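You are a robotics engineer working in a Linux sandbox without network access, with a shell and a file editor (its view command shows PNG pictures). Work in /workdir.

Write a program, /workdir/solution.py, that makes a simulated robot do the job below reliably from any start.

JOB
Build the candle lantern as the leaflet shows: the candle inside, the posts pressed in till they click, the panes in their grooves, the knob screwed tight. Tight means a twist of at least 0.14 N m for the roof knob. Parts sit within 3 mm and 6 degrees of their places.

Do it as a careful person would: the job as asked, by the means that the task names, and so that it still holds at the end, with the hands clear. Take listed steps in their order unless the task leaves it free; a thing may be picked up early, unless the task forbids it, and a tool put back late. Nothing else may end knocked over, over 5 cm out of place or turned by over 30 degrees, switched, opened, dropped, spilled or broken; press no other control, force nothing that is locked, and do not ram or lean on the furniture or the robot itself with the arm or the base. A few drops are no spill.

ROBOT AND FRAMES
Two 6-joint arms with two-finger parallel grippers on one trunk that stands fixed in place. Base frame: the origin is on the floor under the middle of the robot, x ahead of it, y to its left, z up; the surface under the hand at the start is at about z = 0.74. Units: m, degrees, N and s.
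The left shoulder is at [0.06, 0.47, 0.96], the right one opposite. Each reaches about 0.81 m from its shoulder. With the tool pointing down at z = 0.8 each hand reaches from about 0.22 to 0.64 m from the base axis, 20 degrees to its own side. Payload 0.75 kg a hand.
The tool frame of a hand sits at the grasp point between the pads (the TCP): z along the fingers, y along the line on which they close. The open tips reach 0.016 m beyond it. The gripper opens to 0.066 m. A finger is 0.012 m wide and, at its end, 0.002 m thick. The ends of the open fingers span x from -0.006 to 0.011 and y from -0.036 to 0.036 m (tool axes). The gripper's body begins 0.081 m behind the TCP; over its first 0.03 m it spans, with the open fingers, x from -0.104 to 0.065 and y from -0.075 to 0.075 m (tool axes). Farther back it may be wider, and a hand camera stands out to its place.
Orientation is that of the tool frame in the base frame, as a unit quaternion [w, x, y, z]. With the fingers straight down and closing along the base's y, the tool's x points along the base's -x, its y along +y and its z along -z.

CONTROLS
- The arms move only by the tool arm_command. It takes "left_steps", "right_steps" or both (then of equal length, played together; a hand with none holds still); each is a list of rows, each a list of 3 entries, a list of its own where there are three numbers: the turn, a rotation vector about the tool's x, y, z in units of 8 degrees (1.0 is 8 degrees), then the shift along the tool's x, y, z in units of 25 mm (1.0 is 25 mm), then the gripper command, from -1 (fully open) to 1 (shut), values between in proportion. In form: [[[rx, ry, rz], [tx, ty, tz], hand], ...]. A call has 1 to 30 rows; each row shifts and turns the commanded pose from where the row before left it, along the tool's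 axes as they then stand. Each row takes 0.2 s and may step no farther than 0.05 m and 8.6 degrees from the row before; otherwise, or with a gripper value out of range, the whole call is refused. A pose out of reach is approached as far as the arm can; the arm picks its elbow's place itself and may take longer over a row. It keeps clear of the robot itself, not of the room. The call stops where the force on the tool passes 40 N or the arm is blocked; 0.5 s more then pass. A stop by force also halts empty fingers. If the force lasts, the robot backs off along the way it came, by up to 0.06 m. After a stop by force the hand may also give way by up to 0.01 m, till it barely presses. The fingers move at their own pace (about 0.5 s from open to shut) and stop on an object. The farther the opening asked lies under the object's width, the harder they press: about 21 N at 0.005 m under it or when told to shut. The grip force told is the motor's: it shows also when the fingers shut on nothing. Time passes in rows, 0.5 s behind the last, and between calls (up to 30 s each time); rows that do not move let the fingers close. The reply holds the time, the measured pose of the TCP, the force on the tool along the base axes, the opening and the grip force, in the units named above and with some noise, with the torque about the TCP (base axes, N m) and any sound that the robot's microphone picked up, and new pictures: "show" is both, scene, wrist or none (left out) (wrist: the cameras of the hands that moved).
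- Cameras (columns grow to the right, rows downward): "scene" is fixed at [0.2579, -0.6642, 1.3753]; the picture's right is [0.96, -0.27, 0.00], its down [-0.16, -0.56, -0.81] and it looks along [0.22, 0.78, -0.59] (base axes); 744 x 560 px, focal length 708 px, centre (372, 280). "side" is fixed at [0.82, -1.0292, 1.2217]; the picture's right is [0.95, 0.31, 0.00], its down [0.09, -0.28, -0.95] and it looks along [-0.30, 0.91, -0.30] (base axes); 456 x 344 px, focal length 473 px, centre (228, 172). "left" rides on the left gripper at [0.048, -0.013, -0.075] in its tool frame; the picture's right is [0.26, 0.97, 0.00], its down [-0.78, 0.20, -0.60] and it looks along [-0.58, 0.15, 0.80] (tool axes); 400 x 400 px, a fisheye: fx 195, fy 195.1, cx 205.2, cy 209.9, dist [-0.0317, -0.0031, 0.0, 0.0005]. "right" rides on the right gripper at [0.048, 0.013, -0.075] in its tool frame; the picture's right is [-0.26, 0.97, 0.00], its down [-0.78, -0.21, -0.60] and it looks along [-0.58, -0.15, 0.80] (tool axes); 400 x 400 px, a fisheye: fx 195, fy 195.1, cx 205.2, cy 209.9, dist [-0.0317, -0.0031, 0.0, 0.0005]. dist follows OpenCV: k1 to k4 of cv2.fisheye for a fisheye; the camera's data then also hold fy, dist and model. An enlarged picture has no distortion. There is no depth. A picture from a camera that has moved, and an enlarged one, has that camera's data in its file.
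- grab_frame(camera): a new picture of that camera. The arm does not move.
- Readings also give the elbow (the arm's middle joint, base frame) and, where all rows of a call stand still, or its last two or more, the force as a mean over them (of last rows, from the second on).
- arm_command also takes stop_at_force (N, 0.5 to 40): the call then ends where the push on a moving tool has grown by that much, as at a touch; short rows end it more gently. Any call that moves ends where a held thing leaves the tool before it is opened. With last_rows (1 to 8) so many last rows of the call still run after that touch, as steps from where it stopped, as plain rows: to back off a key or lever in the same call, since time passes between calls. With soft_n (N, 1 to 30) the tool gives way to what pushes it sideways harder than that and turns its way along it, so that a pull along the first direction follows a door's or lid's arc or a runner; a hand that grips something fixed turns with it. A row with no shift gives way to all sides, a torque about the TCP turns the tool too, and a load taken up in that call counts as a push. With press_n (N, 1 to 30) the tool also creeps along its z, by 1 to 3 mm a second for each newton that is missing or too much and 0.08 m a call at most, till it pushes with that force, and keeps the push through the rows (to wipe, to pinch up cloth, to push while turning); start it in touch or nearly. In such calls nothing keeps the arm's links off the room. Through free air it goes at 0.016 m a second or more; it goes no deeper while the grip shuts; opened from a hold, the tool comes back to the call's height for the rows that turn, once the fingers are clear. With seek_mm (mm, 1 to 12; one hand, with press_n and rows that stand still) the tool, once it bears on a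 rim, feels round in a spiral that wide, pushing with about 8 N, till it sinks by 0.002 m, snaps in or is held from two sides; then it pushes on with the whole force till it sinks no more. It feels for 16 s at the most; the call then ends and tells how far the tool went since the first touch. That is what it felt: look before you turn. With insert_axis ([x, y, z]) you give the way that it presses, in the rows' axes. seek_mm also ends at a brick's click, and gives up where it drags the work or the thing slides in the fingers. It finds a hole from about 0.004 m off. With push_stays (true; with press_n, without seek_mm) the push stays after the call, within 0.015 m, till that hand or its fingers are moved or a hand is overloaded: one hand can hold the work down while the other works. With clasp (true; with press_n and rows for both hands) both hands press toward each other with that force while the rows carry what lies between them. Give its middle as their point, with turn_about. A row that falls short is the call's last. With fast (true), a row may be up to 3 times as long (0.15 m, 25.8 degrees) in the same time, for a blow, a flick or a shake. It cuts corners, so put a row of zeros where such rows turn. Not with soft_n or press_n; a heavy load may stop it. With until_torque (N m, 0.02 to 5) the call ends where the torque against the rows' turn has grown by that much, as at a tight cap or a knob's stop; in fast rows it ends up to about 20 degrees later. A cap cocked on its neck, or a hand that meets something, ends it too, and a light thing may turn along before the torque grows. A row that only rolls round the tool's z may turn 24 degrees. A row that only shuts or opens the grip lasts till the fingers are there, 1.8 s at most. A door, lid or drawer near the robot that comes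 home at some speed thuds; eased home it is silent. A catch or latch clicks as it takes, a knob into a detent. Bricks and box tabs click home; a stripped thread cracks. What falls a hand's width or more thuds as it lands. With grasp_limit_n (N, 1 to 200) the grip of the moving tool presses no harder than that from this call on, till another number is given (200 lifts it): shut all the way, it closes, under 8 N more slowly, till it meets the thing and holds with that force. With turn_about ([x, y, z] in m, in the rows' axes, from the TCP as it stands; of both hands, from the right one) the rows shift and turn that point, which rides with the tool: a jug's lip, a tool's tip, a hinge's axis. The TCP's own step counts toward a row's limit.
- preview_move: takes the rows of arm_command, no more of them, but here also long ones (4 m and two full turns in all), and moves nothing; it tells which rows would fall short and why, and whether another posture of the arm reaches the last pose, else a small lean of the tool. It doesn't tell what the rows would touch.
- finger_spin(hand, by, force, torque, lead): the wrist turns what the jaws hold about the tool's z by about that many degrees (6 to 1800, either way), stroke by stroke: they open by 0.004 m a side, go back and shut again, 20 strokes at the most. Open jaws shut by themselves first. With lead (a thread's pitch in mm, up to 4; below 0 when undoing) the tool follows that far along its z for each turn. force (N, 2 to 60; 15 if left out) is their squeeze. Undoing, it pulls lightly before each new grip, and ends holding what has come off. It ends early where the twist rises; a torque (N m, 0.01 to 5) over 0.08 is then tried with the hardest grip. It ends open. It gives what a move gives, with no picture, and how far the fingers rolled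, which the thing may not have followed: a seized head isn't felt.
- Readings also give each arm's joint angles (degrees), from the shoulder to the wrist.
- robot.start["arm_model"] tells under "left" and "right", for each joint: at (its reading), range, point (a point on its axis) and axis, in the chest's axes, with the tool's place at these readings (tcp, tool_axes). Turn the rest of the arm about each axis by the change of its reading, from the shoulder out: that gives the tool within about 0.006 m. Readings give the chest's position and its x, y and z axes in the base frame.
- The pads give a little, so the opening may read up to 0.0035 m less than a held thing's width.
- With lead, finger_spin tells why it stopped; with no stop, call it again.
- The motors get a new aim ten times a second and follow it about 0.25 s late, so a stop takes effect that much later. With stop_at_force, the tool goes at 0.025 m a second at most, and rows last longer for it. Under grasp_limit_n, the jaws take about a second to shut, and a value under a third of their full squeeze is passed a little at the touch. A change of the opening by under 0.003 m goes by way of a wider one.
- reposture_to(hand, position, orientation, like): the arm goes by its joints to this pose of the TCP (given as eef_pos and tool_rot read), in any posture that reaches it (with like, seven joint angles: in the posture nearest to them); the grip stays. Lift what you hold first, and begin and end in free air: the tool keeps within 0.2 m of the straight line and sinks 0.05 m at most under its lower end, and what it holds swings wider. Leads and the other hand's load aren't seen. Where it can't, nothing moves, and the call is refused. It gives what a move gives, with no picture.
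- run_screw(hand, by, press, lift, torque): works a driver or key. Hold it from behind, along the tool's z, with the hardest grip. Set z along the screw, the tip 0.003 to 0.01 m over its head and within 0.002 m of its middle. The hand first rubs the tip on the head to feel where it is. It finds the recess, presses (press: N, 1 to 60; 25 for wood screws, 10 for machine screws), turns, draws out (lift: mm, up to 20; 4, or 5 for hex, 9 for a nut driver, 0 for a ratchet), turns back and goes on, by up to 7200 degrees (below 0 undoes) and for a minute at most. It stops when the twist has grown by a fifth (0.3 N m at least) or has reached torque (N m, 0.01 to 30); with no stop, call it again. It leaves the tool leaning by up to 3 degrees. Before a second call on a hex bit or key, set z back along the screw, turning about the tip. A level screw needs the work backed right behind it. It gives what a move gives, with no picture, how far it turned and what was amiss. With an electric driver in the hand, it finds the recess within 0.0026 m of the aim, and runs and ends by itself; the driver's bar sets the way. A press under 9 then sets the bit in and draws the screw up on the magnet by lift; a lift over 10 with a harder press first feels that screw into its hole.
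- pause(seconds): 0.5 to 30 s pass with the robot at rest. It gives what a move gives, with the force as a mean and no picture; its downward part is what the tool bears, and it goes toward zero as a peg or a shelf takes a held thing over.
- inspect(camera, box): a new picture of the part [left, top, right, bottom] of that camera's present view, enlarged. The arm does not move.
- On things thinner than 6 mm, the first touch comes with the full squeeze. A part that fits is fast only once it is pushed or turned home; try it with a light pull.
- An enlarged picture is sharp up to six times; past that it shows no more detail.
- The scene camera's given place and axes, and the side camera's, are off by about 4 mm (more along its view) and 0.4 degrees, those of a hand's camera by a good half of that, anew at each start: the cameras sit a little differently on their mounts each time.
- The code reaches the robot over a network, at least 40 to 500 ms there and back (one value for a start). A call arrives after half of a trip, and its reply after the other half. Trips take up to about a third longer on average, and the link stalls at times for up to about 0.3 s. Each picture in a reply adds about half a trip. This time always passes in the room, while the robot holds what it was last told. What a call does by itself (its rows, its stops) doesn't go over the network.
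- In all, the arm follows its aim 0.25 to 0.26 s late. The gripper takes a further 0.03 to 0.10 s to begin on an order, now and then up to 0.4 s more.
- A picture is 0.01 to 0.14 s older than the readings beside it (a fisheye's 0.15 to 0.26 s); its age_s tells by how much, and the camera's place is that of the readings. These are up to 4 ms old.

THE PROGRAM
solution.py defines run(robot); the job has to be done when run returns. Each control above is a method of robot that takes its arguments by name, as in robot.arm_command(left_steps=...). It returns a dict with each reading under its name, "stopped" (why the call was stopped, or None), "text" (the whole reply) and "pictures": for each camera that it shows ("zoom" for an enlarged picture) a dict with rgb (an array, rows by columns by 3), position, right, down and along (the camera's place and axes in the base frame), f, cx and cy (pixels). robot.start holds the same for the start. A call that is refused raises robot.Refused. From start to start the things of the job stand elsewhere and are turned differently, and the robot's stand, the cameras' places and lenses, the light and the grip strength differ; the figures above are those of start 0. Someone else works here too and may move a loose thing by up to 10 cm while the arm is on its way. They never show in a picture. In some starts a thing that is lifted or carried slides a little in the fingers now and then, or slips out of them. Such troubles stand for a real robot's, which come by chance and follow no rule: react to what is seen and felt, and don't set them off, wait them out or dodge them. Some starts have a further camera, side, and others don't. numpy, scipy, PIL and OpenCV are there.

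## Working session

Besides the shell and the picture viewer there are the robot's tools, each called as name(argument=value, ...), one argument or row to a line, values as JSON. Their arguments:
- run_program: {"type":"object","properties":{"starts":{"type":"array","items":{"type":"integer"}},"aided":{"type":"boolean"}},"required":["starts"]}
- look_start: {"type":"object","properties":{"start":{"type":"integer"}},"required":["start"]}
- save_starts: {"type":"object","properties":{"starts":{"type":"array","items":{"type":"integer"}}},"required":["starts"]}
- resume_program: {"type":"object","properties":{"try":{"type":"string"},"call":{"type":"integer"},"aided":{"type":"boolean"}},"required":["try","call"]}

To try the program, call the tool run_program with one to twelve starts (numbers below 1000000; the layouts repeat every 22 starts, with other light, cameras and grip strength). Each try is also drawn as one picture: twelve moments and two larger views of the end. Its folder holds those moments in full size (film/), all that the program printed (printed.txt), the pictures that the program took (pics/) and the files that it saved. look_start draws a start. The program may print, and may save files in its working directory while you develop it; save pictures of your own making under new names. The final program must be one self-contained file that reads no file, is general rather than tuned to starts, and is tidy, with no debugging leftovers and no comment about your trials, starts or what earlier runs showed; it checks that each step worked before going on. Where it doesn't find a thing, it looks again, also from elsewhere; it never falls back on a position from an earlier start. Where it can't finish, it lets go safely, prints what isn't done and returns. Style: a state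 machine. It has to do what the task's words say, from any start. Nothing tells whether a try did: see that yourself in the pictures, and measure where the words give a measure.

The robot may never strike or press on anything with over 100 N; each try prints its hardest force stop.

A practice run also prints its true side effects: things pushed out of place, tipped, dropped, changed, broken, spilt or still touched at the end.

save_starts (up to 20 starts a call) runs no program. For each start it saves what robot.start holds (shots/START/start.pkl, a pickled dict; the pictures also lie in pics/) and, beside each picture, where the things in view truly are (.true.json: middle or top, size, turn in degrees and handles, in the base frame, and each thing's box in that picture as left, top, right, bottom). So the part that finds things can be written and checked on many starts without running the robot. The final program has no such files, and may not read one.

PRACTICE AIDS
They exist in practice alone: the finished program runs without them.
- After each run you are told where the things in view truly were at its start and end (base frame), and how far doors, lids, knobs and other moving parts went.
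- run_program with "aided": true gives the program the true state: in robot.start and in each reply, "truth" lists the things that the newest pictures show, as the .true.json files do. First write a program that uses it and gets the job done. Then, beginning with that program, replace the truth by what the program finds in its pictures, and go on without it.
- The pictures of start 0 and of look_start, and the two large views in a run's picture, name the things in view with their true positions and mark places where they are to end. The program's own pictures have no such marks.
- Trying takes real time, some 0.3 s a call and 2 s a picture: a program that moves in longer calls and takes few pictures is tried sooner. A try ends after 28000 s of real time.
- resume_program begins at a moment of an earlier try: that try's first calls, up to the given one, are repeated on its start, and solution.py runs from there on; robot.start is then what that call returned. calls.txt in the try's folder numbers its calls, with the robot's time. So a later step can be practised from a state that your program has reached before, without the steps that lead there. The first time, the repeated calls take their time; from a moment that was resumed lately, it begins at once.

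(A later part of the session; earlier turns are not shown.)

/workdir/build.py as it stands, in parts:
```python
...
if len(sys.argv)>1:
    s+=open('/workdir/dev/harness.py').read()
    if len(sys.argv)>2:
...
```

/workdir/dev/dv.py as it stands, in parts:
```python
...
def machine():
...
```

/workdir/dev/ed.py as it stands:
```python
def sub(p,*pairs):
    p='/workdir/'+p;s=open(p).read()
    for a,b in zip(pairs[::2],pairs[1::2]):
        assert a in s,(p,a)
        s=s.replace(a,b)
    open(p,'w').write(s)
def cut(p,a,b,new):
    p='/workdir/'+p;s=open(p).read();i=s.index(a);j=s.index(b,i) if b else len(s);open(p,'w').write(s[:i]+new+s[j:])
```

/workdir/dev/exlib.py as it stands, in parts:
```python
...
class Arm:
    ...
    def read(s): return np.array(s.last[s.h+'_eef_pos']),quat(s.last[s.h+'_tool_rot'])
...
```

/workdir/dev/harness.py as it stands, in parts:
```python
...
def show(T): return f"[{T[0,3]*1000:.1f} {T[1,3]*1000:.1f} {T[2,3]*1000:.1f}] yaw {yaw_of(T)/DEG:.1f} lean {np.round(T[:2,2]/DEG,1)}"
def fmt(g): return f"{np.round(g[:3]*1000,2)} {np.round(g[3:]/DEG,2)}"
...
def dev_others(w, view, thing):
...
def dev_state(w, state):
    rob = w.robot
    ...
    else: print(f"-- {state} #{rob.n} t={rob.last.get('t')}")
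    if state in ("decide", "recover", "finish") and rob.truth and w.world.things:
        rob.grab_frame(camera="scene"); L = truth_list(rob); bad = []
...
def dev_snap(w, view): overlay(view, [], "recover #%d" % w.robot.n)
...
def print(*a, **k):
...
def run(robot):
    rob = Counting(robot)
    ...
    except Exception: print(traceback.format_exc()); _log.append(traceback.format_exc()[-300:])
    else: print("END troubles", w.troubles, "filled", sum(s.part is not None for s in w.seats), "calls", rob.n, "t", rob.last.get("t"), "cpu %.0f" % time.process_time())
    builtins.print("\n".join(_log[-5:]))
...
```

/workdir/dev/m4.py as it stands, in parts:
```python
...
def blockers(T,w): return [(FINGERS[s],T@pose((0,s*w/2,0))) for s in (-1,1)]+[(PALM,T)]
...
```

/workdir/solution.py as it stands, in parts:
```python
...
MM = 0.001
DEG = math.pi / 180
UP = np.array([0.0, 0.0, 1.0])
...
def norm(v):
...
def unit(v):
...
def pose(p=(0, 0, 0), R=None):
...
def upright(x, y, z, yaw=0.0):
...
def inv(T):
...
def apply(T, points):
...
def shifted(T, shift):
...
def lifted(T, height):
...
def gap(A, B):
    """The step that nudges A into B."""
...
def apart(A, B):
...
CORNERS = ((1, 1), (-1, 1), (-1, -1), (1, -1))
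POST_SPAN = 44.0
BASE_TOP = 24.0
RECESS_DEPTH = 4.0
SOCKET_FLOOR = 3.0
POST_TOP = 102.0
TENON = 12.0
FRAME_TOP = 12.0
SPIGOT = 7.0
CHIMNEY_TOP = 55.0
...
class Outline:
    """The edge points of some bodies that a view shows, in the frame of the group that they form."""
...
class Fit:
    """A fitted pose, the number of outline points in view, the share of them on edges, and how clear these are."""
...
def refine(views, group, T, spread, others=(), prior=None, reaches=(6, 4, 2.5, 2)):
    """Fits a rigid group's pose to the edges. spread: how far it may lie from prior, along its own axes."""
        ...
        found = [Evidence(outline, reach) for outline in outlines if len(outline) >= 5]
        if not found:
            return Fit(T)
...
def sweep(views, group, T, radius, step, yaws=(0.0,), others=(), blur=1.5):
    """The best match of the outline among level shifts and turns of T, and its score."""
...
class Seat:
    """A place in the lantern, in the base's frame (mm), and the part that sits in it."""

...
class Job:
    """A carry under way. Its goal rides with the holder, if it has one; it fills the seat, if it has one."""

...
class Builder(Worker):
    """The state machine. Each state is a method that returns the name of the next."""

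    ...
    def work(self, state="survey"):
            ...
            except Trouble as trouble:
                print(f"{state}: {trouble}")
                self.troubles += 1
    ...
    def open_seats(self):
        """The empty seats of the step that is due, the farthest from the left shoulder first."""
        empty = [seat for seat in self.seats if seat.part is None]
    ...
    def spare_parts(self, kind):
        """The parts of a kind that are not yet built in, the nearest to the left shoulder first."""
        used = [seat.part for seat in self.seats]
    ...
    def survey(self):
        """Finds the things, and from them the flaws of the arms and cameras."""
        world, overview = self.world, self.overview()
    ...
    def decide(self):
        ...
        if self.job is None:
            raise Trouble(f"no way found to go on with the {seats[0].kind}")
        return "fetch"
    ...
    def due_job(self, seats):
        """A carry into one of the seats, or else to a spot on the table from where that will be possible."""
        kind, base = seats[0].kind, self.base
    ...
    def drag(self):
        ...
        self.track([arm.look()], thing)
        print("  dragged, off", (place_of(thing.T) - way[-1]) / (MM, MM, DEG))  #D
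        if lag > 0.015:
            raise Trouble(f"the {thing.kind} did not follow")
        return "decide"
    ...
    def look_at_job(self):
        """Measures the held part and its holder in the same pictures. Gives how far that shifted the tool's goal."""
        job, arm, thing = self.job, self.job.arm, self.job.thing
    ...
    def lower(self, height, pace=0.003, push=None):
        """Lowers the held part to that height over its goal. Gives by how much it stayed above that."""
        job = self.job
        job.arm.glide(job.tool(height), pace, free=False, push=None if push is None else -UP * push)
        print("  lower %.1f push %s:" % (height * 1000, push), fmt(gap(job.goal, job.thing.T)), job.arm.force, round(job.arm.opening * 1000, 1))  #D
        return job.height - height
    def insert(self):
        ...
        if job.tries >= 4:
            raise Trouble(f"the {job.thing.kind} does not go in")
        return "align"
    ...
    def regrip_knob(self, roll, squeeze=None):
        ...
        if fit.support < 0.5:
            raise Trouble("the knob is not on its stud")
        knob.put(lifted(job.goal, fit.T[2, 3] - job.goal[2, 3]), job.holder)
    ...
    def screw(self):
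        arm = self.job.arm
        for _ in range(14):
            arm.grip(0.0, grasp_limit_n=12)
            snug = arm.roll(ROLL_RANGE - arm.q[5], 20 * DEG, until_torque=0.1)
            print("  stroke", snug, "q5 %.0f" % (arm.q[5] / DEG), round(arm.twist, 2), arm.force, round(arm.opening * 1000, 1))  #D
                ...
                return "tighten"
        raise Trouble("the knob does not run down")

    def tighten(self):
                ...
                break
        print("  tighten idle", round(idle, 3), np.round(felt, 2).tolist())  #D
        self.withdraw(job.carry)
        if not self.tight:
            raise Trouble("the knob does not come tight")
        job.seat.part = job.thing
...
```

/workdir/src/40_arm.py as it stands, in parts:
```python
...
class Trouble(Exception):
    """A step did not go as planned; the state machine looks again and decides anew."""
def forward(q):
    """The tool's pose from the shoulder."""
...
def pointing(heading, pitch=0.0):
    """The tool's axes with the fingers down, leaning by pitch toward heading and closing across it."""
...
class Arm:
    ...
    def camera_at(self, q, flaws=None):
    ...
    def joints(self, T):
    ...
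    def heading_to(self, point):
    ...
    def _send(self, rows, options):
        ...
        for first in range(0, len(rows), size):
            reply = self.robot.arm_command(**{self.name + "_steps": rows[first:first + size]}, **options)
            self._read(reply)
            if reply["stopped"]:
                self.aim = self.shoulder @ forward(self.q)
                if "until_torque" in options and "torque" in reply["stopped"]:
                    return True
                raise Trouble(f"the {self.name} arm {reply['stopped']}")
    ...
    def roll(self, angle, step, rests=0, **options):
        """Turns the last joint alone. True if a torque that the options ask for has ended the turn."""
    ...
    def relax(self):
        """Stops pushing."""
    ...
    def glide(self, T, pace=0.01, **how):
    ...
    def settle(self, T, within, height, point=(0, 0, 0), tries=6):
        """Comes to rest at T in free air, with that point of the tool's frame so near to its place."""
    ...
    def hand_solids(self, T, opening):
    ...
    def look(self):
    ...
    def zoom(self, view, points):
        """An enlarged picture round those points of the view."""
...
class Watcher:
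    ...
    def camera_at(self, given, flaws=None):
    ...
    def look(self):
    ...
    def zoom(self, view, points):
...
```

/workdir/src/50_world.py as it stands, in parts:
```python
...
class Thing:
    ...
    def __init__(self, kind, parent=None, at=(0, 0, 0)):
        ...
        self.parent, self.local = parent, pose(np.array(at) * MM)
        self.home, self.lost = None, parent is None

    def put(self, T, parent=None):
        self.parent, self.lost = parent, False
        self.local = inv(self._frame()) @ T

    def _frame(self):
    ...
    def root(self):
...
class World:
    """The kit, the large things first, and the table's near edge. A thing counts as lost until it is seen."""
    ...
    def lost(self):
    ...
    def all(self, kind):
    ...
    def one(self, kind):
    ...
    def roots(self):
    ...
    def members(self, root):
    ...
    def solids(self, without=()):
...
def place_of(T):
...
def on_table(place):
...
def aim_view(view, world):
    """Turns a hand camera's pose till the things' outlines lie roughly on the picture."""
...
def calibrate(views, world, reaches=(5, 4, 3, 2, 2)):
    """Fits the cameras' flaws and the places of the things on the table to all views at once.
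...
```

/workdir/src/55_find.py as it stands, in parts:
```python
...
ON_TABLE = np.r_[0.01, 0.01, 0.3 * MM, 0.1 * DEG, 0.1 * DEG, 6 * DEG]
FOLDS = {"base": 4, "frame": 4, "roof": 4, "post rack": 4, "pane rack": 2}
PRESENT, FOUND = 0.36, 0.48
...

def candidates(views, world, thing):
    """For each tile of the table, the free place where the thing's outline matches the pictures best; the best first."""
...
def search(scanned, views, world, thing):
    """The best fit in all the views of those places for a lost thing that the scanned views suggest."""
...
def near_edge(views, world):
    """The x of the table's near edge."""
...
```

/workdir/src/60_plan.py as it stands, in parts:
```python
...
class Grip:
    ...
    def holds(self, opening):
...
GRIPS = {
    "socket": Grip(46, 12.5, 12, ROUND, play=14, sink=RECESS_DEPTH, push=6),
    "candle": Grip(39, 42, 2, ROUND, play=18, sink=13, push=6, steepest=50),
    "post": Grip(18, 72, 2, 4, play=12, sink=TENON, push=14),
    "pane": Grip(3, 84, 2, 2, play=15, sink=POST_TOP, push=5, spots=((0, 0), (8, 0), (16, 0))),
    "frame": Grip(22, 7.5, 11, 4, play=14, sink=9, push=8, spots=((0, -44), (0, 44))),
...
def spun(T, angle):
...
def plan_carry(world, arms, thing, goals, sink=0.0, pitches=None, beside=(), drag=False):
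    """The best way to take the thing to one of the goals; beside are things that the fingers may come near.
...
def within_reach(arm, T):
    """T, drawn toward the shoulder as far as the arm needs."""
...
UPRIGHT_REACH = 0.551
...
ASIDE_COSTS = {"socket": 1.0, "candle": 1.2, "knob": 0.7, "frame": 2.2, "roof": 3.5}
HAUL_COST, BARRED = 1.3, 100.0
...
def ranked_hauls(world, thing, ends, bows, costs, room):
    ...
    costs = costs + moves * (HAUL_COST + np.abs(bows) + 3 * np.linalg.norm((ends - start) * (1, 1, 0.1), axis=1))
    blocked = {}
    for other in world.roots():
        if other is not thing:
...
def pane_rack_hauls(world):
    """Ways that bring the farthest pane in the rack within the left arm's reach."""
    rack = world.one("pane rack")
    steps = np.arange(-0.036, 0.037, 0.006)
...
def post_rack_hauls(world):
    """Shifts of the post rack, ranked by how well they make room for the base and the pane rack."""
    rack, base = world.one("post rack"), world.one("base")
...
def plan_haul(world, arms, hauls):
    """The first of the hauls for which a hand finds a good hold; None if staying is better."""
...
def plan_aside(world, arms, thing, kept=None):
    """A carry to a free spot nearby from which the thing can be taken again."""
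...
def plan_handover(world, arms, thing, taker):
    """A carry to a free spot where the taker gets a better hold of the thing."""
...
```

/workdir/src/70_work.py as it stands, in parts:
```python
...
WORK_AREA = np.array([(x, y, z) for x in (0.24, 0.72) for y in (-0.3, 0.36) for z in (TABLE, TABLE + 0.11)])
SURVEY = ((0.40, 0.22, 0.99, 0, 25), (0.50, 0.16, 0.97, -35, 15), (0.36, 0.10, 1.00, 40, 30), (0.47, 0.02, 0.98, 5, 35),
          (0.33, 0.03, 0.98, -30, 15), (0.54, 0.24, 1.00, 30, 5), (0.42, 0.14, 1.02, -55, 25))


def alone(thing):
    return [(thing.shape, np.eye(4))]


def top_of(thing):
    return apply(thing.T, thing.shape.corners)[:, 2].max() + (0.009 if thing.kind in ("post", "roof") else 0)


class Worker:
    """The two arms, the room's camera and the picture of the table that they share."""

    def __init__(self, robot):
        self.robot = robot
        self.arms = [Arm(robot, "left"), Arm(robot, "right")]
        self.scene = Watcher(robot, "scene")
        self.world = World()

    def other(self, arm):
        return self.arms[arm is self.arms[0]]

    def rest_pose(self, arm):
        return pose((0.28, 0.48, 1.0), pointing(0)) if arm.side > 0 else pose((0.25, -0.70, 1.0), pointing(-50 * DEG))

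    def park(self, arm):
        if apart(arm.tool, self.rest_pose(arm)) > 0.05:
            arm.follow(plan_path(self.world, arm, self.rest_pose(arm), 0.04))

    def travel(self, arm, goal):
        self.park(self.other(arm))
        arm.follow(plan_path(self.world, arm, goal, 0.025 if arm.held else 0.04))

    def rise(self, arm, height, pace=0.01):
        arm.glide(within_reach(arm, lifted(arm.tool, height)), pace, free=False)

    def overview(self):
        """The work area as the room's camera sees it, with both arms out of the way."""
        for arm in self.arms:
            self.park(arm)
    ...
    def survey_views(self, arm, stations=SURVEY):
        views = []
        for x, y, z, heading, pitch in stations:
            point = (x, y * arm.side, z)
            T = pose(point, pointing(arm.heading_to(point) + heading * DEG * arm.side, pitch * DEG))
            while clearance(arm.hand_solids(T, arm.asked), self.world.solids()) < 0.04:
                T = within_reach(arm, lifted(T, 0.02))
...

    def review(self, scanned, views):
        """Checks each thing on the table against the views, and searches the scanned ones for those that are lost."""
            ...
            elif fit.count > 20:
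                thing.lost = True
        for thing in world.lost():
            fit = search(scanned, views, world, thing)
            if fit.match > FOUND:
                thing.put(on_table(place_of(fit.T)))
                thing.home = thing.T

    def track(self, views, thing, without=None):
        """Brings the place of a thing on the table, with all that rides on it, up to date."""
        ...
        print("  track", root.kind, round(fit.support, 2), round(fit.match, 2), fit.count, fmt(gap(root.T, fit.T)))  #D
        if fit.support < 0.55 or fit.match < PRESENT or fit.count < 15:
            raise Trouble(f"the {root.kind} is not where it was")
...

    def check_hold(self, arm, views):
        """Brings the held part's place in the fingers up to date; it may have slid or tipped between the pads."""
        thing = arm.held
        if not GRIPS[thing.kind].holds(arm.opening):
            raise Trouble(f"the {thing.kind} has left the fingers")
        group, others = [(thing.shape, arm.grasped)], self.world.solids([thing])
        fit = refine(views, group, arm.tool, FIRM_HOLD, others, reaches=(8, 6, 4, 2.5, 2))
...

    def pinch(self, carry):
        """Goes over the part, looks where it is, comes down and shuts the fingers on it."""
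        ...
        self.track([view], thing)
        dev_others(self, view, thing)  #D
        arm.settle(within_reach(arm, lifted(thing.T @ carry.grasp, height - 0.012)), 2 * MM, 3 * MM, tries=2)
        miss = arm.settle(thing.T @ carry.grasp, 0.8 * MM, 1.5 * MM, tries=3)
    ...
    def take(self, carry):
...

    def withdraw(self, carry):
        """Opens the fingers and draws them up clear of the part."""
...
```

```bash
cd /workdir && cp -r src tmp/src_032 && cat > dev/e40.py <<'E'
exec(open('/workdir/dev/ed.py').read())
# ---- world
sub('src/50_world.py',
'''        self.home, self.lost = None, parent is None

    def put(self, T, parent=None):
        self.parent, self.lost = parent, False
        self.local = inv(self._frame()) @ T
''','''        self.home, self.lost, self.nests, self.hauled = None, parent is None, (), 0

    def put(self, T, parent=None):
        self.parent, self.lost = parent, False
        self.local = inv(self._frame()) @ T

    def lose(self, *nests):
        """It has to be looked for, on the table and in these nests: each a holder, or None, and a pose in it."""
        self.put(self.T)
        self.lost, self.nests = True, nests
''')
# ---- find
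sub('src/55_find.py',
'''FOLDS = {''','''ASKEW = np.r_[5 * MM, 5 * MM, 5 * MM, 8 * DEG, 8 * DEG, 6 * DEG]
FOLDS = {''',
'''def candidates(''','''def alone(thing):
    return [(thing.shape, np.eye(4))]


def sits(fit, T):
    """Whether the fit shows a part resting level at T."""
    off = gap(T, fit.T)
    return fit.match > PRESENT and max(norm(off[:2]), abs(off[2])) < 4.5 * MM and norm(off[3:5]) < 3.5 * DEG


def seek(views, world, thing, T):
    """The fit of a part that rests at T, or else stands near it, perhaps high or askew."""
    group, others = alone(thing), world.solids([thing])
    fit = refine(views, group, T, ASKEW, others)
    print("  seek", thing.kind, round(fit.match, 2), fit.count, fmt(gap(T, fit.T)))  #D
    if sits(fit, T):
        return Fit(T, fit.count, fit.support, fit.match)
    starts = [sweep(views, group, lifted(T, lift), 0.012, 0.0015, others=others)[0] for lift in (0.0, 0.005)]
    return max([fit] + [refine(views, group, start, ASKEW, others) for start in starts], key=lambda fit: fit.match)


def find(scanned, views, world, thing):
    """Looks for a lost thing on the table and in its nests, and puts it where it shows best."""
    options = [] if thing.kind in ("post", "pane") else [(search(scanned, views, world, thing), None, FOUND)]
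    for holder, local in thing.nests:
        if holder is None or not holder.root.lost:
            options.append((seek(views, world, thing, holder.T @ local if holder else local), holder, PRESENT))
    print("  find", thing.kind, [(round(fit.match, 2), holder and holder.kind) for fit, holder, _ in options])  #D
    options = [(fit, holder) for fit, holder, least in options if fit.match > least]
    if options:
        fit, holder = max(options, key=lambda option: option[0].match)
        if thing.home is None or apart(fit.T, thing.T) > 0.03:
            thing.home = fit.T
        thing.put(fit.T if holder else on_table(place_of(fit.T)), holder)


def candidates(''')
# ---- plan
sub('src/60_plan.py',
'''    blocked = {}
''','''    costs += BARRED * (moves & (np.linalg.norm((ends - start) * (1, 1, 0.09), axis=1) < 0.016))
    blocked = {}
''')
# ---- arm
sub('src/40_arm.py',
'''            reply = self.robot.arm_command(**{self.name + "_steps": rows[first:first + size]}, **options)
''','''            try:
                reply = self.robot.arm_command(**{self.name + "_steps": rows[first:first + size]}, **options)
            except self.robot.Refused as refusal:
                self.aim = self.shoulder @ forward(self.q)
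                raise Trouble(f"the {self.name} arm refused: {refusal}") from refusal
''')
# ---- work
sub('src/70_work.py',
'''def alone(thing):
    return [(thing.shape, np.eye(4))]


''','',
'''SURVEY = ((0.40, 0.22, 0.99, 0, 25), (0.50, 0.16, 0.97, -35, 15), (0.36, 0.10, 1.00, 40, 30), (0.47, 0.02, 0.98, 5, 35),
          (0.33, 0.03, 0.98, -30, 15), (0.54, 0.24, 1.00, 30, 5), (0.42, 0.14, 1.02, -55, 25))
''','''# Where the left hand looks from: x, y, z, heading, pitch and roll. The right hand mirrors it.
SURVEY = ((0.40, 0.22, 0.99, 0, 25, 0), (0.50, 0.16, 0.97, -35, 15, 0), (0.36, 0.10, 1.00, 40, 30, 0),
          (0.47, 0.02, 0.98, 5, 35, 0), (0.33, 0.03, 0.98, -30, 15, 0), (0.54, 0.24, 1.00, 30, 5, 0),
          (0.42, 0.14, 1.02, -55, 25, 0), (0.50, 0.08, 0.93, 0, 25, 145), (0.50, 0.08, 0.93, 0, 25, -145))
''',
'''        for x, y, z, heading, pitch in stations:
            point = (x, y * arm.side, z)
            T = pose(point, pointing(arm.heading_to(point) + heading * DEG * arm.side, pitch * DEG))
''','''        for x, y, z, heading, pitch, roll in stations:
            point = (x, y * arm.side, z)
            T = spun(pose(point, pointing(arm.heading_to(point) + heading * DEG * arm.side, pitch * DEG)), roll * DEG)
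''',
'''    def review(self, scanned, views):''','''    def look_round(self):
        """Views of the table by the room's camera and by each hand that is empty."""
        views = [self.overview()]
        dev_snap(self, views[0])  #D
        for arm in self.arms:
            views += [] if arm.held else self.survey_views(arm, SURVEY[1:4])
        return views

    def review(self, scanned, views):''',
'''                thing.lost = True
        for thing in world.lost():
            fit = search(scanned, views, world, thing)
            if fit.match > FOUND:
                thing.put(on_table(place_of(fit.T)))
                thing.home = thing.T
''','''                thing.lose()
        for thing in world.lost():
            find(scanned, views, world, thing)

    def check_neighbours(self, view, thing):
        """Makes sure that the things which the view shows large still stand where they did."""
        for other in self.world.roots():
            if other is not thing.root and other.shape.radius > 0.1 * norm(other.T[:3, 3] - view.T[:3, 3]):
                group, others = self.world.group(other)
                fit = refine([view], group, other.T, ON_TABLE, others)
                if fit.count: print("  other", other.kind, round(fit.match, 2), fit.count)  #D
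                if fit.count > 40 and fit.match < 0.25:
                    raise Trouble(f"the {other.kind} is not where it was")
''',
'''        if fit.support < 0.55 or fit.match''','''        if fit.support < 0.45 or fit.match''',
'''    def pinch(self, carry):''','''    def lookout(self, arm, T, thing):
        """Of the tool poses beside T, the one from which the camera sees most of the thing past the held part."""
        view, (group, _) = arm.look(), self.world.group(thing)

        def sight(tool):
            view.T = arm.camera_at(arm.joints(tool))
            view.blockers = arm.hand_solids(tool, arm.opening)[:3] + [(arm.held.shape, tool @ arm.held.local)]
            return len(Outline(view, group, thing.T))

        return max((within_reach(arm, shifted(T, (0.055 * math.cos(a), 0.055 * math.sin(a), 0.005)))
                    for a in np.arange(8) * math.pi / 4), key=sight)

    def pinch(self, carry):''',
'''        dev_others(self, view, thing)  #D
''','''        if not self.troubles:
            self.check_neighbours(view, thing)
''',
'''        self.world = World()
''','''        self.world = World()
        self.troubles = 0
''',
'''    def withdraw(self, carry):''','''    def back_off(self, arm):
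        """Takes a hand up from whatever it touches. It keeps a part that it still holds."""
        if arm.held and not GRIPS[arm.held.kind].holds(arm.opening):
            arm.held.lose()
            arm.held = None
        if apart(arm.tool, self.rest_pose(arm)) > 0.05:
            arm.relax()
            if not arm.held:
                arm.grip(max(arm.asked, arm.opening + 0.012))
            self.rise(arm, 0.05)

    def withdraw(self, carry):''')
E
python3 dev/e40.py && cat > src/90_machine.py <<'E'


# ---------------------------------------------------------------- the job

SEATED = np.r_[2 * MM, 2 * MM, 2 * MM, 3 * DEG, 3 * DEG, 3 * DEG]
ON_STUD = np.r_[0.5 * MM, 0.5 * MM, 5 * MM, 0.5 * DEG, 0.5 * DEG, 0.1 * DEG]
BESIDE = {"socket": ("base",), "candle": ("base", "socket"), "frame": ("post", "pane"), "roof": ("frame", "knob"),
          "knob": ("roof",)}
HAULS = {"socket": {"post rack": post_rack_hauls, "base": base_hauls}, "pane": {"pane rack": pane_rack_hauls}}
RACK_SINKS = {"post rack": TENON * MM, "pane rack": 0.018}
ROLL_RANGE = 160 * DEG
TIGHT = 0.2


class Seat:
    """A place in the lantern, in the base's frame (mm), and the part that sits in it."""

    def __init__(self, kind, x, y, z, quarter=0):
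        self.kind, self.local, self.part = kind, upright(x * MM, y * MM, z * MM, quarter * math.pi / 2), None


def lantern_seats():
    top = BASE_TOP + POST_TOP
    return [Seat("socket", 0, 0, BASE_TOP - RECESS_DEPTH), Seat("candle", 0, 0, BASE_TOP - RECESS_DEPTH + SOCKET_FLOOR),
            *(Seat("post", sx * POST_SPAN, sy * POST_SPAN, BASE_TOP) for sx, sy in CORNERS),
            *(Seat("pane", x * POST_SPAN, y * POST_SPAN, BASE_TOP, x) for x, y in ((0, 1), (1, 0), (0, -1), (-1, 0))),
            Seat("frame", 0, 0, top), Seat("roof", 0, 0, top + FRAME_TOP - SPIGOT),
            Seat("knob", 0, 0, top + FRAME_TOP - SPIGOT + CHIMNEY_TOP)]


class Job:
    """A carry under way. Its goal rides with the holder, if it has one; it fills the seat, if it has one."""

    def __init__(self, carry, holder=None, sink=0.0, seat=None):
        self.carry, self.arm, self.thing = carry, carry.arm, carry.thing
        self.holder, self.sink, self.seat = holder, sink, seat
        self.local = inv(holder.T) @ carry.goal if holder else carry.goal
        self.origin = (self.thing.parent, self.thing.local)
        self.tries = self.setbacks = 0

    def turn_back(self):
        """Makes the place that the part came from its goal."""
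        self.holder, self.local = self.origin
        self.sink = RACK_SINKS.get(self.holder.kind, self.sink) if self.holder else 0.0
        self.seat, self.tries = None, 0

    @property
    def goal(self):
        return self.holder.T @ self.local if self.holder else self.local

    @property
    def covers(self):
        """Whether the held part hides its seat from the hand's camera."""
        return self.seat is not None and self.seat.kind == "roof"

    @property
    def height(self):
        return self.thing.T[2, 3] - self.goal[2, 3]

    def tool(self, height):
        """The tool's pose that holds the part so high over its goal. From the third try on it feels round it."""
        aside = 0.0 if self.tries < 2 else 2.2 * MM if self.thing.kind in ("frame", "roof") else 1.2 * MM
        way = self.tries * 137 * DEG
        return shifted(self.goal, (aside * math.cos(way), aside * math.sin(way), height)) @ inv(self.thing.local)


class Builder(Worker):
    """The state machine. Each state is a method that returns the name of the next."""

    def __init__(self, robot):
        super().__init__(robot)
        self.seats = lantern_seats()
        self.job = self.haul = None
        self.record = self.attempts = 0

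    def work(self, state="survey"):
        while state:
            dev_state(self, state)  #D
            try:
                state = getattr(self, state)()
            except Trouble as trouble:
                print(f"{state}: {trouble}")
                self.troubles += 1
                state = ("report" if state == "clear" else "clear" if state == "give_up"
                         else "recover" if self.troubles < 7 else "give_up")

    @property
    def base(self):
        return self.world.one("base")

    def open_seats(self):
        """The empty seats of the step that is due, the farthest from the left shoulder first."""
        empty = [seat for seat in self.seats if seat.part is None]
        return sorted((seat for seat in empty if seat.kind == empty[0].kind),
                      key=lambda seat: -apart(self.base.T @ seat.local, self.arms[0].shoulder))

    def spare_parts(self, kind):
        """The parts of a kind that are not yet built in, the nearest to the left shoulder first."""
        used = [seat.part for seat in self.seats]
        return sorted((thing for thing in self.world.all(kind) if thing not in used),
                      key=lambda thing: apart(thing.T, self.arms[0].shoulder))

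    # -- looking

    def survey(self):
        """Finds the things, and from them the flaws of the arms and cameras."""
        world, overview = self.world, self.overview()
        self.review([overview], [overview])
        views = [view for arm in reversed(self.arms) for view in self.survey_views(arm)]
        for view in views:
            aim_view(view, world)
        views.insert(0, overview)
        calibrate(views, world)
        self.review(views[::3], views)
        calibrate(views, world, reaches=(3, 2))
        for arm in self.arms: print(arm.name, (arm.flaws / np.r_[[DEG] * 6, [MM] * 3, [DEG] * 3, [MM] * 3, [DEG] * 3]).round(1))  #D
        world.edge = near_edge(views, world)
        for thing in world.roots():
            thing.home = thing.T
        return "recover" if world.lost() else "decide"

    def recover(self):
        """Draws the hands back, looks where everything is now, and goes on from there."""
        job = self.job
        for arm in self.arms:
            self.back_off(arm)
        if self.world.edge is None:
            return "survey"
        if job and not job.arm.held and not (job.seat and job.seat.part):
            job.thing.lose(job.origin, (job.holder, job.local))
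        goal = job and job.goal
        self.audit()
        if self.world.lost():
            raise Trouble("not found: " + ", ".join(thing.kind for thing in self.world.lost()))
        if not (job and job.arm.held):
            return "decide"
        job.setbacks += 1
        if job.tries >= 8 or job.setbacks == 3 or apart(goal, job.goal) > 0.02:
            job.turn_back()
        return "carry"

    def audit(self):
        """Looks round the table, and empties the seat of the lantern's topmost loose part if that is not in it."""
        views = self.look_round()
        self.review(views[::2], views)
        for seat in self.seats: seat.part and not self.base.lost and seek(views, self.world, seat.part, seat.part.T)  #D
        for seat in [seat for seat in self.seats if seat.part and seat.kind not in ("post", "knob")][-1:]:
            part = seat.part
            if not self.base.lost and not sits(seek(views, self.world, part, part.T), part.T):
                print(f"audit: the {part.kind} is out of its seat")
                seat.part = None
                part.lose((self.base, part.local))
                find(views[::2], views, self.world, part)

    # -- choosing

    def decide(self):
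        self.job, seats = None, self.open_seats()
        filled = sum(seat.part is not None for seat in self.seats)
        if filled > self.record:
            self.record, self.attempts, self.troubles = filled, 0, 0
        self.attempts += 1
        if self.attempts > 20:
            return "give_up"
        if not seats:
            return "inspect"
        self.haul = self.due_haul(seats[0].kind)
        if self.haul and not self.haul.blockers:
            return "drag"
        carry = self.haul and plan_aside(self.world, self.arms, self.haul.blockers[0], self.haul)
        self.job = Job(carry) if carry else self.due_job(seats)
        if self.job is None:
            raise Trouble(f"no way found to go on with the {seats[0].kind}")
        return "fetch"

    def due_haul(self, step):
        for kind, planner in HAULS.get(step, {}).items():
            haul = self.world.one(kind).hauled < 3 and plan_haul(self.world, self.arms, planner(self.world))
            if haul:
                return haul
        return None

    def due_job(self, seats):
        """A carry into one of the seats, or else to a spot on the table from where that will be possible."""
        kind, base = seats[0].kind, self.base
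        grip, arms, pitches = GRIPS[kind], self.arms, None
        if kind == "knob":
            arms = [arm for arm in arms if apart(base.T, arm.shoulder) < UPRIGHT_REACH + 0.012]
            pitches = [0.0]
        beside = [thing for thing in self.world.members(base) if thing.kind in BESIDE.get(kind, ())]
        parts, best = self.spare_parts(kind), None
        for seat in seats:
            for part in parts:
                carry = plan_carry(self.world, arms, part, [base.T @ seat.local], grip.sink, pitches, beside)
                if carry and (best is None or carry.merit > best.carry.merit):
                    best = Job(carry, base, grip.sink, seat)
                if best and best.carry.merit > 0.25:
                    return best
        if parts and arms and kind in ASIDE_COSTS and parts[0].parent is None and (best is None or kind == "knob"):
            taker = min(arms, key=lambda arm: apart(parts[0].T, arm.shoulder))
            carry = plan_handover(self.world, self.arms, parts[0], taker)
            return Job(carry) if carry else best
        return best

    # -- moving the base and the racks

    def drag(self):
        thing, carry, way = self.haul.thing, self.haul.carry, self.haul.way
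        arm = carry.arm
        print("  drag", thing.kind, (way[-1] - way[0]) / (MM, MM, DEG), "merit", round(carry.merit, 2), arm.name, show(carry.grasp))  #D
        self.pinch(carry)
        thing.hauled += 1
        link = inv(thing.T) @ arm.tool
        length = np.linalg.norm(np.diff(way, axis=0) * (1, 1, 0.12), axis=1).sum()
        shares = np.linspace(0, 1, 2 + int(length / 0.011))[1:]
        places = np.array([np.interp(shares, np.linspace(0, 1, len(way)), column) for column in way.T]).T
        if thing.kind == "base":
            places = np.vstack([places, way[-1] + 0.005 * unit((way[-1] - way[-2]) * (1, 1, 0))])
        try:
            lag = arm.haul([on_table(place) @ link for place in places], carry.grip.push)
        finally:
            thing.put(on_table(place_of(arm.tool @ inv(link))))
        self.withdraw(carry)
        self.track([arm.look()], thing)
        print("  dragged, off", (place_of(thing.T) - way[-1]) / (MM, MM, DEG))  #D
        if lag > 0.015:
            raise Trouble(f"the {thing.kind} did not follow")
        return "decide"

    # -- carrying a part

    def fetch(self):
        job = self.job
        print("  plan", job.thing.kind, "seat" if job.seat else "table", round(job.carry.merit, 2), job.arm.name, show(job.thing.T @ job.carry.grasp), "->", show(job.goal @ job.carry.grasp))  #D
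        if job.thing.kind == "knob" and job.thing.parent:
            self.pinch(job.carry)
            return "screw"
        self.take(job.carry)
        self.rise(job.arm, 0.03, 0.005)
        self.check_hold(job.arm, [job.arm.look()])
        if job.seat and job.thing.kind == "knob":
            job.local = spun(job.local, job.arm.joints(job.tool(0))[5] + ROLL_RANGE - 10 * DEG)
        return "carry"

    def carry(self):
        job, arm = self.job, self.job.arm
        if job.covers:
            self.travel(arm, self.lookout(arm, job.tool(job.sink + 0.02), job.holder))
            self.track([arm.look()], job.holder)
        self.travel(arm, within_reach(arm, job.tool(job.sink + 0.02)))
        return "align"

    def look_at_job(self):
        """Measures the held part and its holder in the same pictures. Gives how far that shifted the tool's goal."""
        job, arm, thing = self.job, self.job.arm, self.job.thing
        before, views = job.tool(0), [arm.look()]
        if thing.kind in ("post", "pane"):
            views.append(arm.zoom(views[0], apply(thing.T, thing.shape.corners[thing.shape.corners[:, 2] < 0.02])))
        self.check_grip(arm)
        if job.holder and not job.covers:
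            self.track(views, job.holder)
        self.check_hold(arm, views)
        return apart(before @ thing.local, job.tool(0) @ thing.local)

    def align(self):
        job = self.job
        tip = (0, 0, -TENON * MM if job.thing.kind == "post" else 0)
        self.look_at_job()
        job.arm.settle(job.tool(job.sink + 0.008), 1.5 * MM, 2 * MM, apply(job.thing.local, tip), tries=3)
        for _ in range(3 if job.holder else 0):
            shift = self.look_at_job()
            miss = job.arm.settle(job.tool(job.sink + 0.006), 0.5 * MM, 2 * MM, apply(job.thing.local, tip))
            print("  aligned", round(shift * 1000, 2), (miss * 1000).round(2), "off", fmt(gap(job.goal, job.thing.T)))  #D
            if shift < 1.2 * MM:
                break
        return "insert"

    def lower(self, height, pace=0.003, push=None):
        """Lowers the held part to that height over its goal. Gives by how much it stayed above that."""
        job = self.job
        job.arm.glide(job.tool(height), pace, free=False, push=None if push is None else -UP * push)
        print("  lower %.1f push %s:" % (height * 1000, push), fmt(gap(job.goal, job.thing.T)), job.arm.force, round(job.arm.opening * 1000, 1))  #D
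        return job.height - height

    def insert(self):
        job = self.job
        if job.holder is None:
            self.lower(0.0, push=4)
            return "release"
        ways = {"post": self.press_post, "pane": self.slide_pane, "knob": self.start_knob}
        if ways.get(job.seat and job.seat.kind, self.set_in)():
            return "screw" if job.seat and job.seat.kind == "knob" else "release"
        job.arm.glide(job.tool(job.sink + 0.012), 0.005, free=False)
        job.tries += 1
        print("retry:", job.thing.kind, job.tries)  #D
        if job.tries >= 8:
            raise Trouble(f"the {job.thing.kind} does not go in")
        return "carry" if job.covers else "align"

    def set_in(self):
        self.lower(0.0)
        return self.lower(0.0, push=min(8, self.job.carry.grip.push)) < min(3.5 * MM, 0.6 * self.job.sink)

    def press_post(self):
        arm, snaps = self.job.arm, self.job.arm.snaps
        if self.lower(0.003) > 0.006 and self.lower(0.003, push=6) > 0.006:
            return False
        for push in (self.job.carry.grip.push, 20, 26):
            self.lower(0.0, push=push)
            if arm.snaps > snaps:
                return True
        return False

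    def slide_pane(self):
        job = self.job
        if self.lower(job.sink - 0.011) > 0.005 and self.lower(job.sink - 0.011, push=3) > 0.005:
            return False
        self.look_at_job()
        off = gap(job.goal, job.thing.T)
        print("  entered", fmt(off))  #D
        if abs(off[1]) + 0.04 * abs(off[5]) > 0.005 or job.height > job.sink - 0.004:
            return False
        if self.lower(job.sink / 2, 0.006) > 0.008 or self.lower(0.002, 0.006) > 0.008:
            return False
        self.lower(0.0)
        return self.lower(0.0, push=job.carry.grip.push) < 0.008

    def start_knob(self):
        return self.lower(0.006, push=self.job.carry.grip.push) < 3.5 * MM

    def release(self):
        job, thing = self.job, self.job.thing
        self.check_grip(job.arm)
        thing.put(job.goal, job.holder)
        job.arm.held = None
        if job.seat:
            job.seat.part = thing
        self.withdraw(job.carry)
        view = job.arm.look()
        if job.holder is None:
            self.track([view], thing)
            return "decide"
        if not job.covers:
            self.track([view], job.holder, without=thing)
        fit = refine([view], alone(thing), thing.T, SEATED, self.world.solids([thing]))
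        print("  seated", round(fit.support, 2), fit.count, fmt(gap(thing.T, fit.T)), "match", round(fit.match, 2))  #D
        if not sits(fit, thing.T):
            raise Trouble(f"the {thing.kind} does not sit right")
        return "decide"

    # -- the knob

    def rest_knob(self, height):
        self.job.thing.put(lifted(self.job.goal, height), self.world.one("roof"))
        self.job.arm.held = None

    def bear_on_knob(self):
        """Grips the knob hard and presses it down, so that the roof stays in the frame while it is turned."""
        arm = self.job.arm
        arm.grip(0.0, grasp_limit_n=200)
        if not self.job.carry.grip.holds(arm.opening):
            raise Trouble("the fingers missed the knob")
        arm.glide(lifted(arm.tool, -1.5 * MM), free=False, push=-4 * UP)

    def regrip_knob(self):
        """Opens the fingers, turns the wrist back, looks how far down the knob is and centres the hand on it."""
        job, arm, knob = self.job, self.job.arm, self.job.thing
        arm.relax()
        arm.grip(job.carry.grip.opening)
        arm.roll(-ROLL_RANGE - arm.q[5], 23 * DEG, rests=1)
        view = arm.look()
        self.track([view], job.holder, without=knob)
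        fit = refine([view], alone(knob), lifted(job.goal, job.height), ON_STUD, self.world.solids([knob]))
        print("  knob", round(fit.support, 2), round(fit.match, 2), fit.count, fmt(gap(job.goal, fit.T)))  #D
        if fit.support < 0.5:
            raise Trouble("the knob is not on its stud")
        self.rest_knob(fit.T[2, 3] - job.goal[2, 3])
        goal = knob.T @ job.carry.grip.tool(0.0, np.eye(4))
        miss = arm.settle(spun(goal, arm.q[5] - arm.joints(goal)[5]), 0.8 * MM, 1.5 * MM, tries=3)
        print("  centred", (miss * 1000).round(1))  #D

    def screw(self):
        job, arm = self.job, self.job.arm
        self.rest_knob(job.height)
        for stroke in range(14):
            if stroke or arm.force[2] < 4:
                self.bear_on_knob()
            pace = 7 if job.height < 2.6 * MM else 20
            snug = arm.roll(ROLL_RANGE - arm.q[5], pace * DEG, until_torque=0.1)
            print("  stroke", snug, "q5 %.0f" % (arm.q[5] / DEG), round(arm.twist, 2), arm.force, round(arm.opening * 1000, 1))  #D
            self.regrip_knob()
            if snug and job.height < 2.5 * MM:
                return "tighten"
        raise Trouble("the knob does not run down")

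    def tighten(self):
        """Turns on in small steps till the twist, less that of the idle wrist, shows the knob to be tight."""
        job, arm = self.job, self.job.arm

        def twists(count):
            for _ in range(count):
                arm.roll(1.5 * DEG, 2 * DEG, rests=3)
                yield arm.twist

        idle = np.mean(list(twists(5))[1:])
        self.bear_on_knob()
        felt = [0.0]
        for twist in twists(60):
            felt.append(twist - idle)
            if np.mean(felt[-2:]) > TIGHT or (len(felt) > 8 and min(felt[-7:]) > 0.16):
                job.seat.part = job.thing
                break
        print("  tighten idle", round(idle, 3), np.round(felt, 2).tolist())  #D
        self.withdraw(job.carry)
        if job.seat.part is None:
            raise Trouble("the knob does not come tight")
        return "decide"

    # -- the end

    def inspect(self):
        self.audit()
        if self.world.lost():
            raise Trouble("not found: " + ", ".join(thing.kind for thing in self.world.lost()))
        return "decide" if self.open_seats() else "clear"

    def give_up(self):
        """Takes a part that a hand still holds back to where it came from."""
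        job = self.job
        if job and job.arm.held:
            job.turn_back()
            self.travel(job.arm, within_reach(job.arm, job.tool(job.sink + 0.02)))
            job.arm.settle(job.tool(job.sink + 0.006), 0.5 * MM, 2 * MM)
            self.lower(0.0, push=4)
            job.thing.put(job.goal, job.holder)
            self.withdraw(job.carry)
        return "clear"

    def clear(self):
        for arm in self.arms:
            if arm.asked < arm.opening:
                arm.grip(arm.opening + 0.012)
            self.back_off(arm)
            self.park(arm)
        return "report"

    def report(self):
        missing = [seat.kind for seat in self.seats if seat.part is None]
        print("not done: " + ", ".join(missing) if missing else "The lantern is built.")
        return None


def run(robot):
    Builder(robot).work()
E
cat > dev/e41.py <<'E'
exec(open('/workdir/dev/ed.py').read())
sub('src/70_work.py','''    def check_hold(self, arm, views):
        """Brings the held part's place in the fingers up to date; it may have slid or tipped between the pads."""
        thing = arm.held
        if not GRIPS[thing.kind].holds(arm.opening):
            raise Trouble(f"the {thing.kind} has left the fingers")
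''','''    def check_grip(self, arm):
        if not GRIPS[arm.held.kind].holds(arm.opening):
            raise Trouble(f"the {arm.held.kind} has left the fingers")

    def check_hold(self, arm, views):
        """Brings the held part's place in the fingers up to date; it may have slid or tipped between the pads."""
        self.check_grip(arm)
        thing = arm.held
''')
sub('dev/harness.py','"decide", "recover", "finish"','"decide", "recover", "report"', 'print("END troubles", w.troubles, "filled"','print("END filled"')
E
python3 dev/e41.py; python3 build.py dev/y2.py; python3 -m pyflakes solution.py 2>&1 | head
```

```text
python3.13: No module named pyflakes
```

```bash
cd /workdir && cat > dev/e42.py <<'E'
exec(open('/workdir/dev/ed.py').read())
sub('src/90_machine.py','''        for stroke in range(14):
            if stroke or arm.force[2] < 4:
                self.bear_on_knob()
''','''        for _ in range(14):
            self.bear_on_knob()
''','''        self.job.thing.put(lifted(self.job.goal, height), self.world.one("roof"))
        self.job.arm.held = None
''','''        """From here on the knob rides on the roof's stud, that high over its seat."""
        job, knob = self.job, self.job.thing
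        knob.put(lifted(job.goal, height), self.world.one("roof"))
        job.arm.held, job.origin = None, (knob.parent, knob.local)
''','''        self.pinch(carry)
        thing.hauled += 1
''','''        thing.hauled += 1
        self.pinch(carry)
''','hauled < 3','hauled < 4')
sub('src/70_work.py','''        """Views of the table by the room's camera and by each hand that is empty."""
        views = [self.overview()]
''','''        """Views by the room's camera and by each empty hand; after each further trouble from other stations."""
        views, first = [self.overview()], 1 + 3 * max(0, self.troubles - 1)
''','SURVEY[1:4])','[SURVEY[(first + k) % 7] for k in range(3)])')
E
python3 dev/e42.py; python3 build.py dev/y2.py
```

```text
(no output)
```

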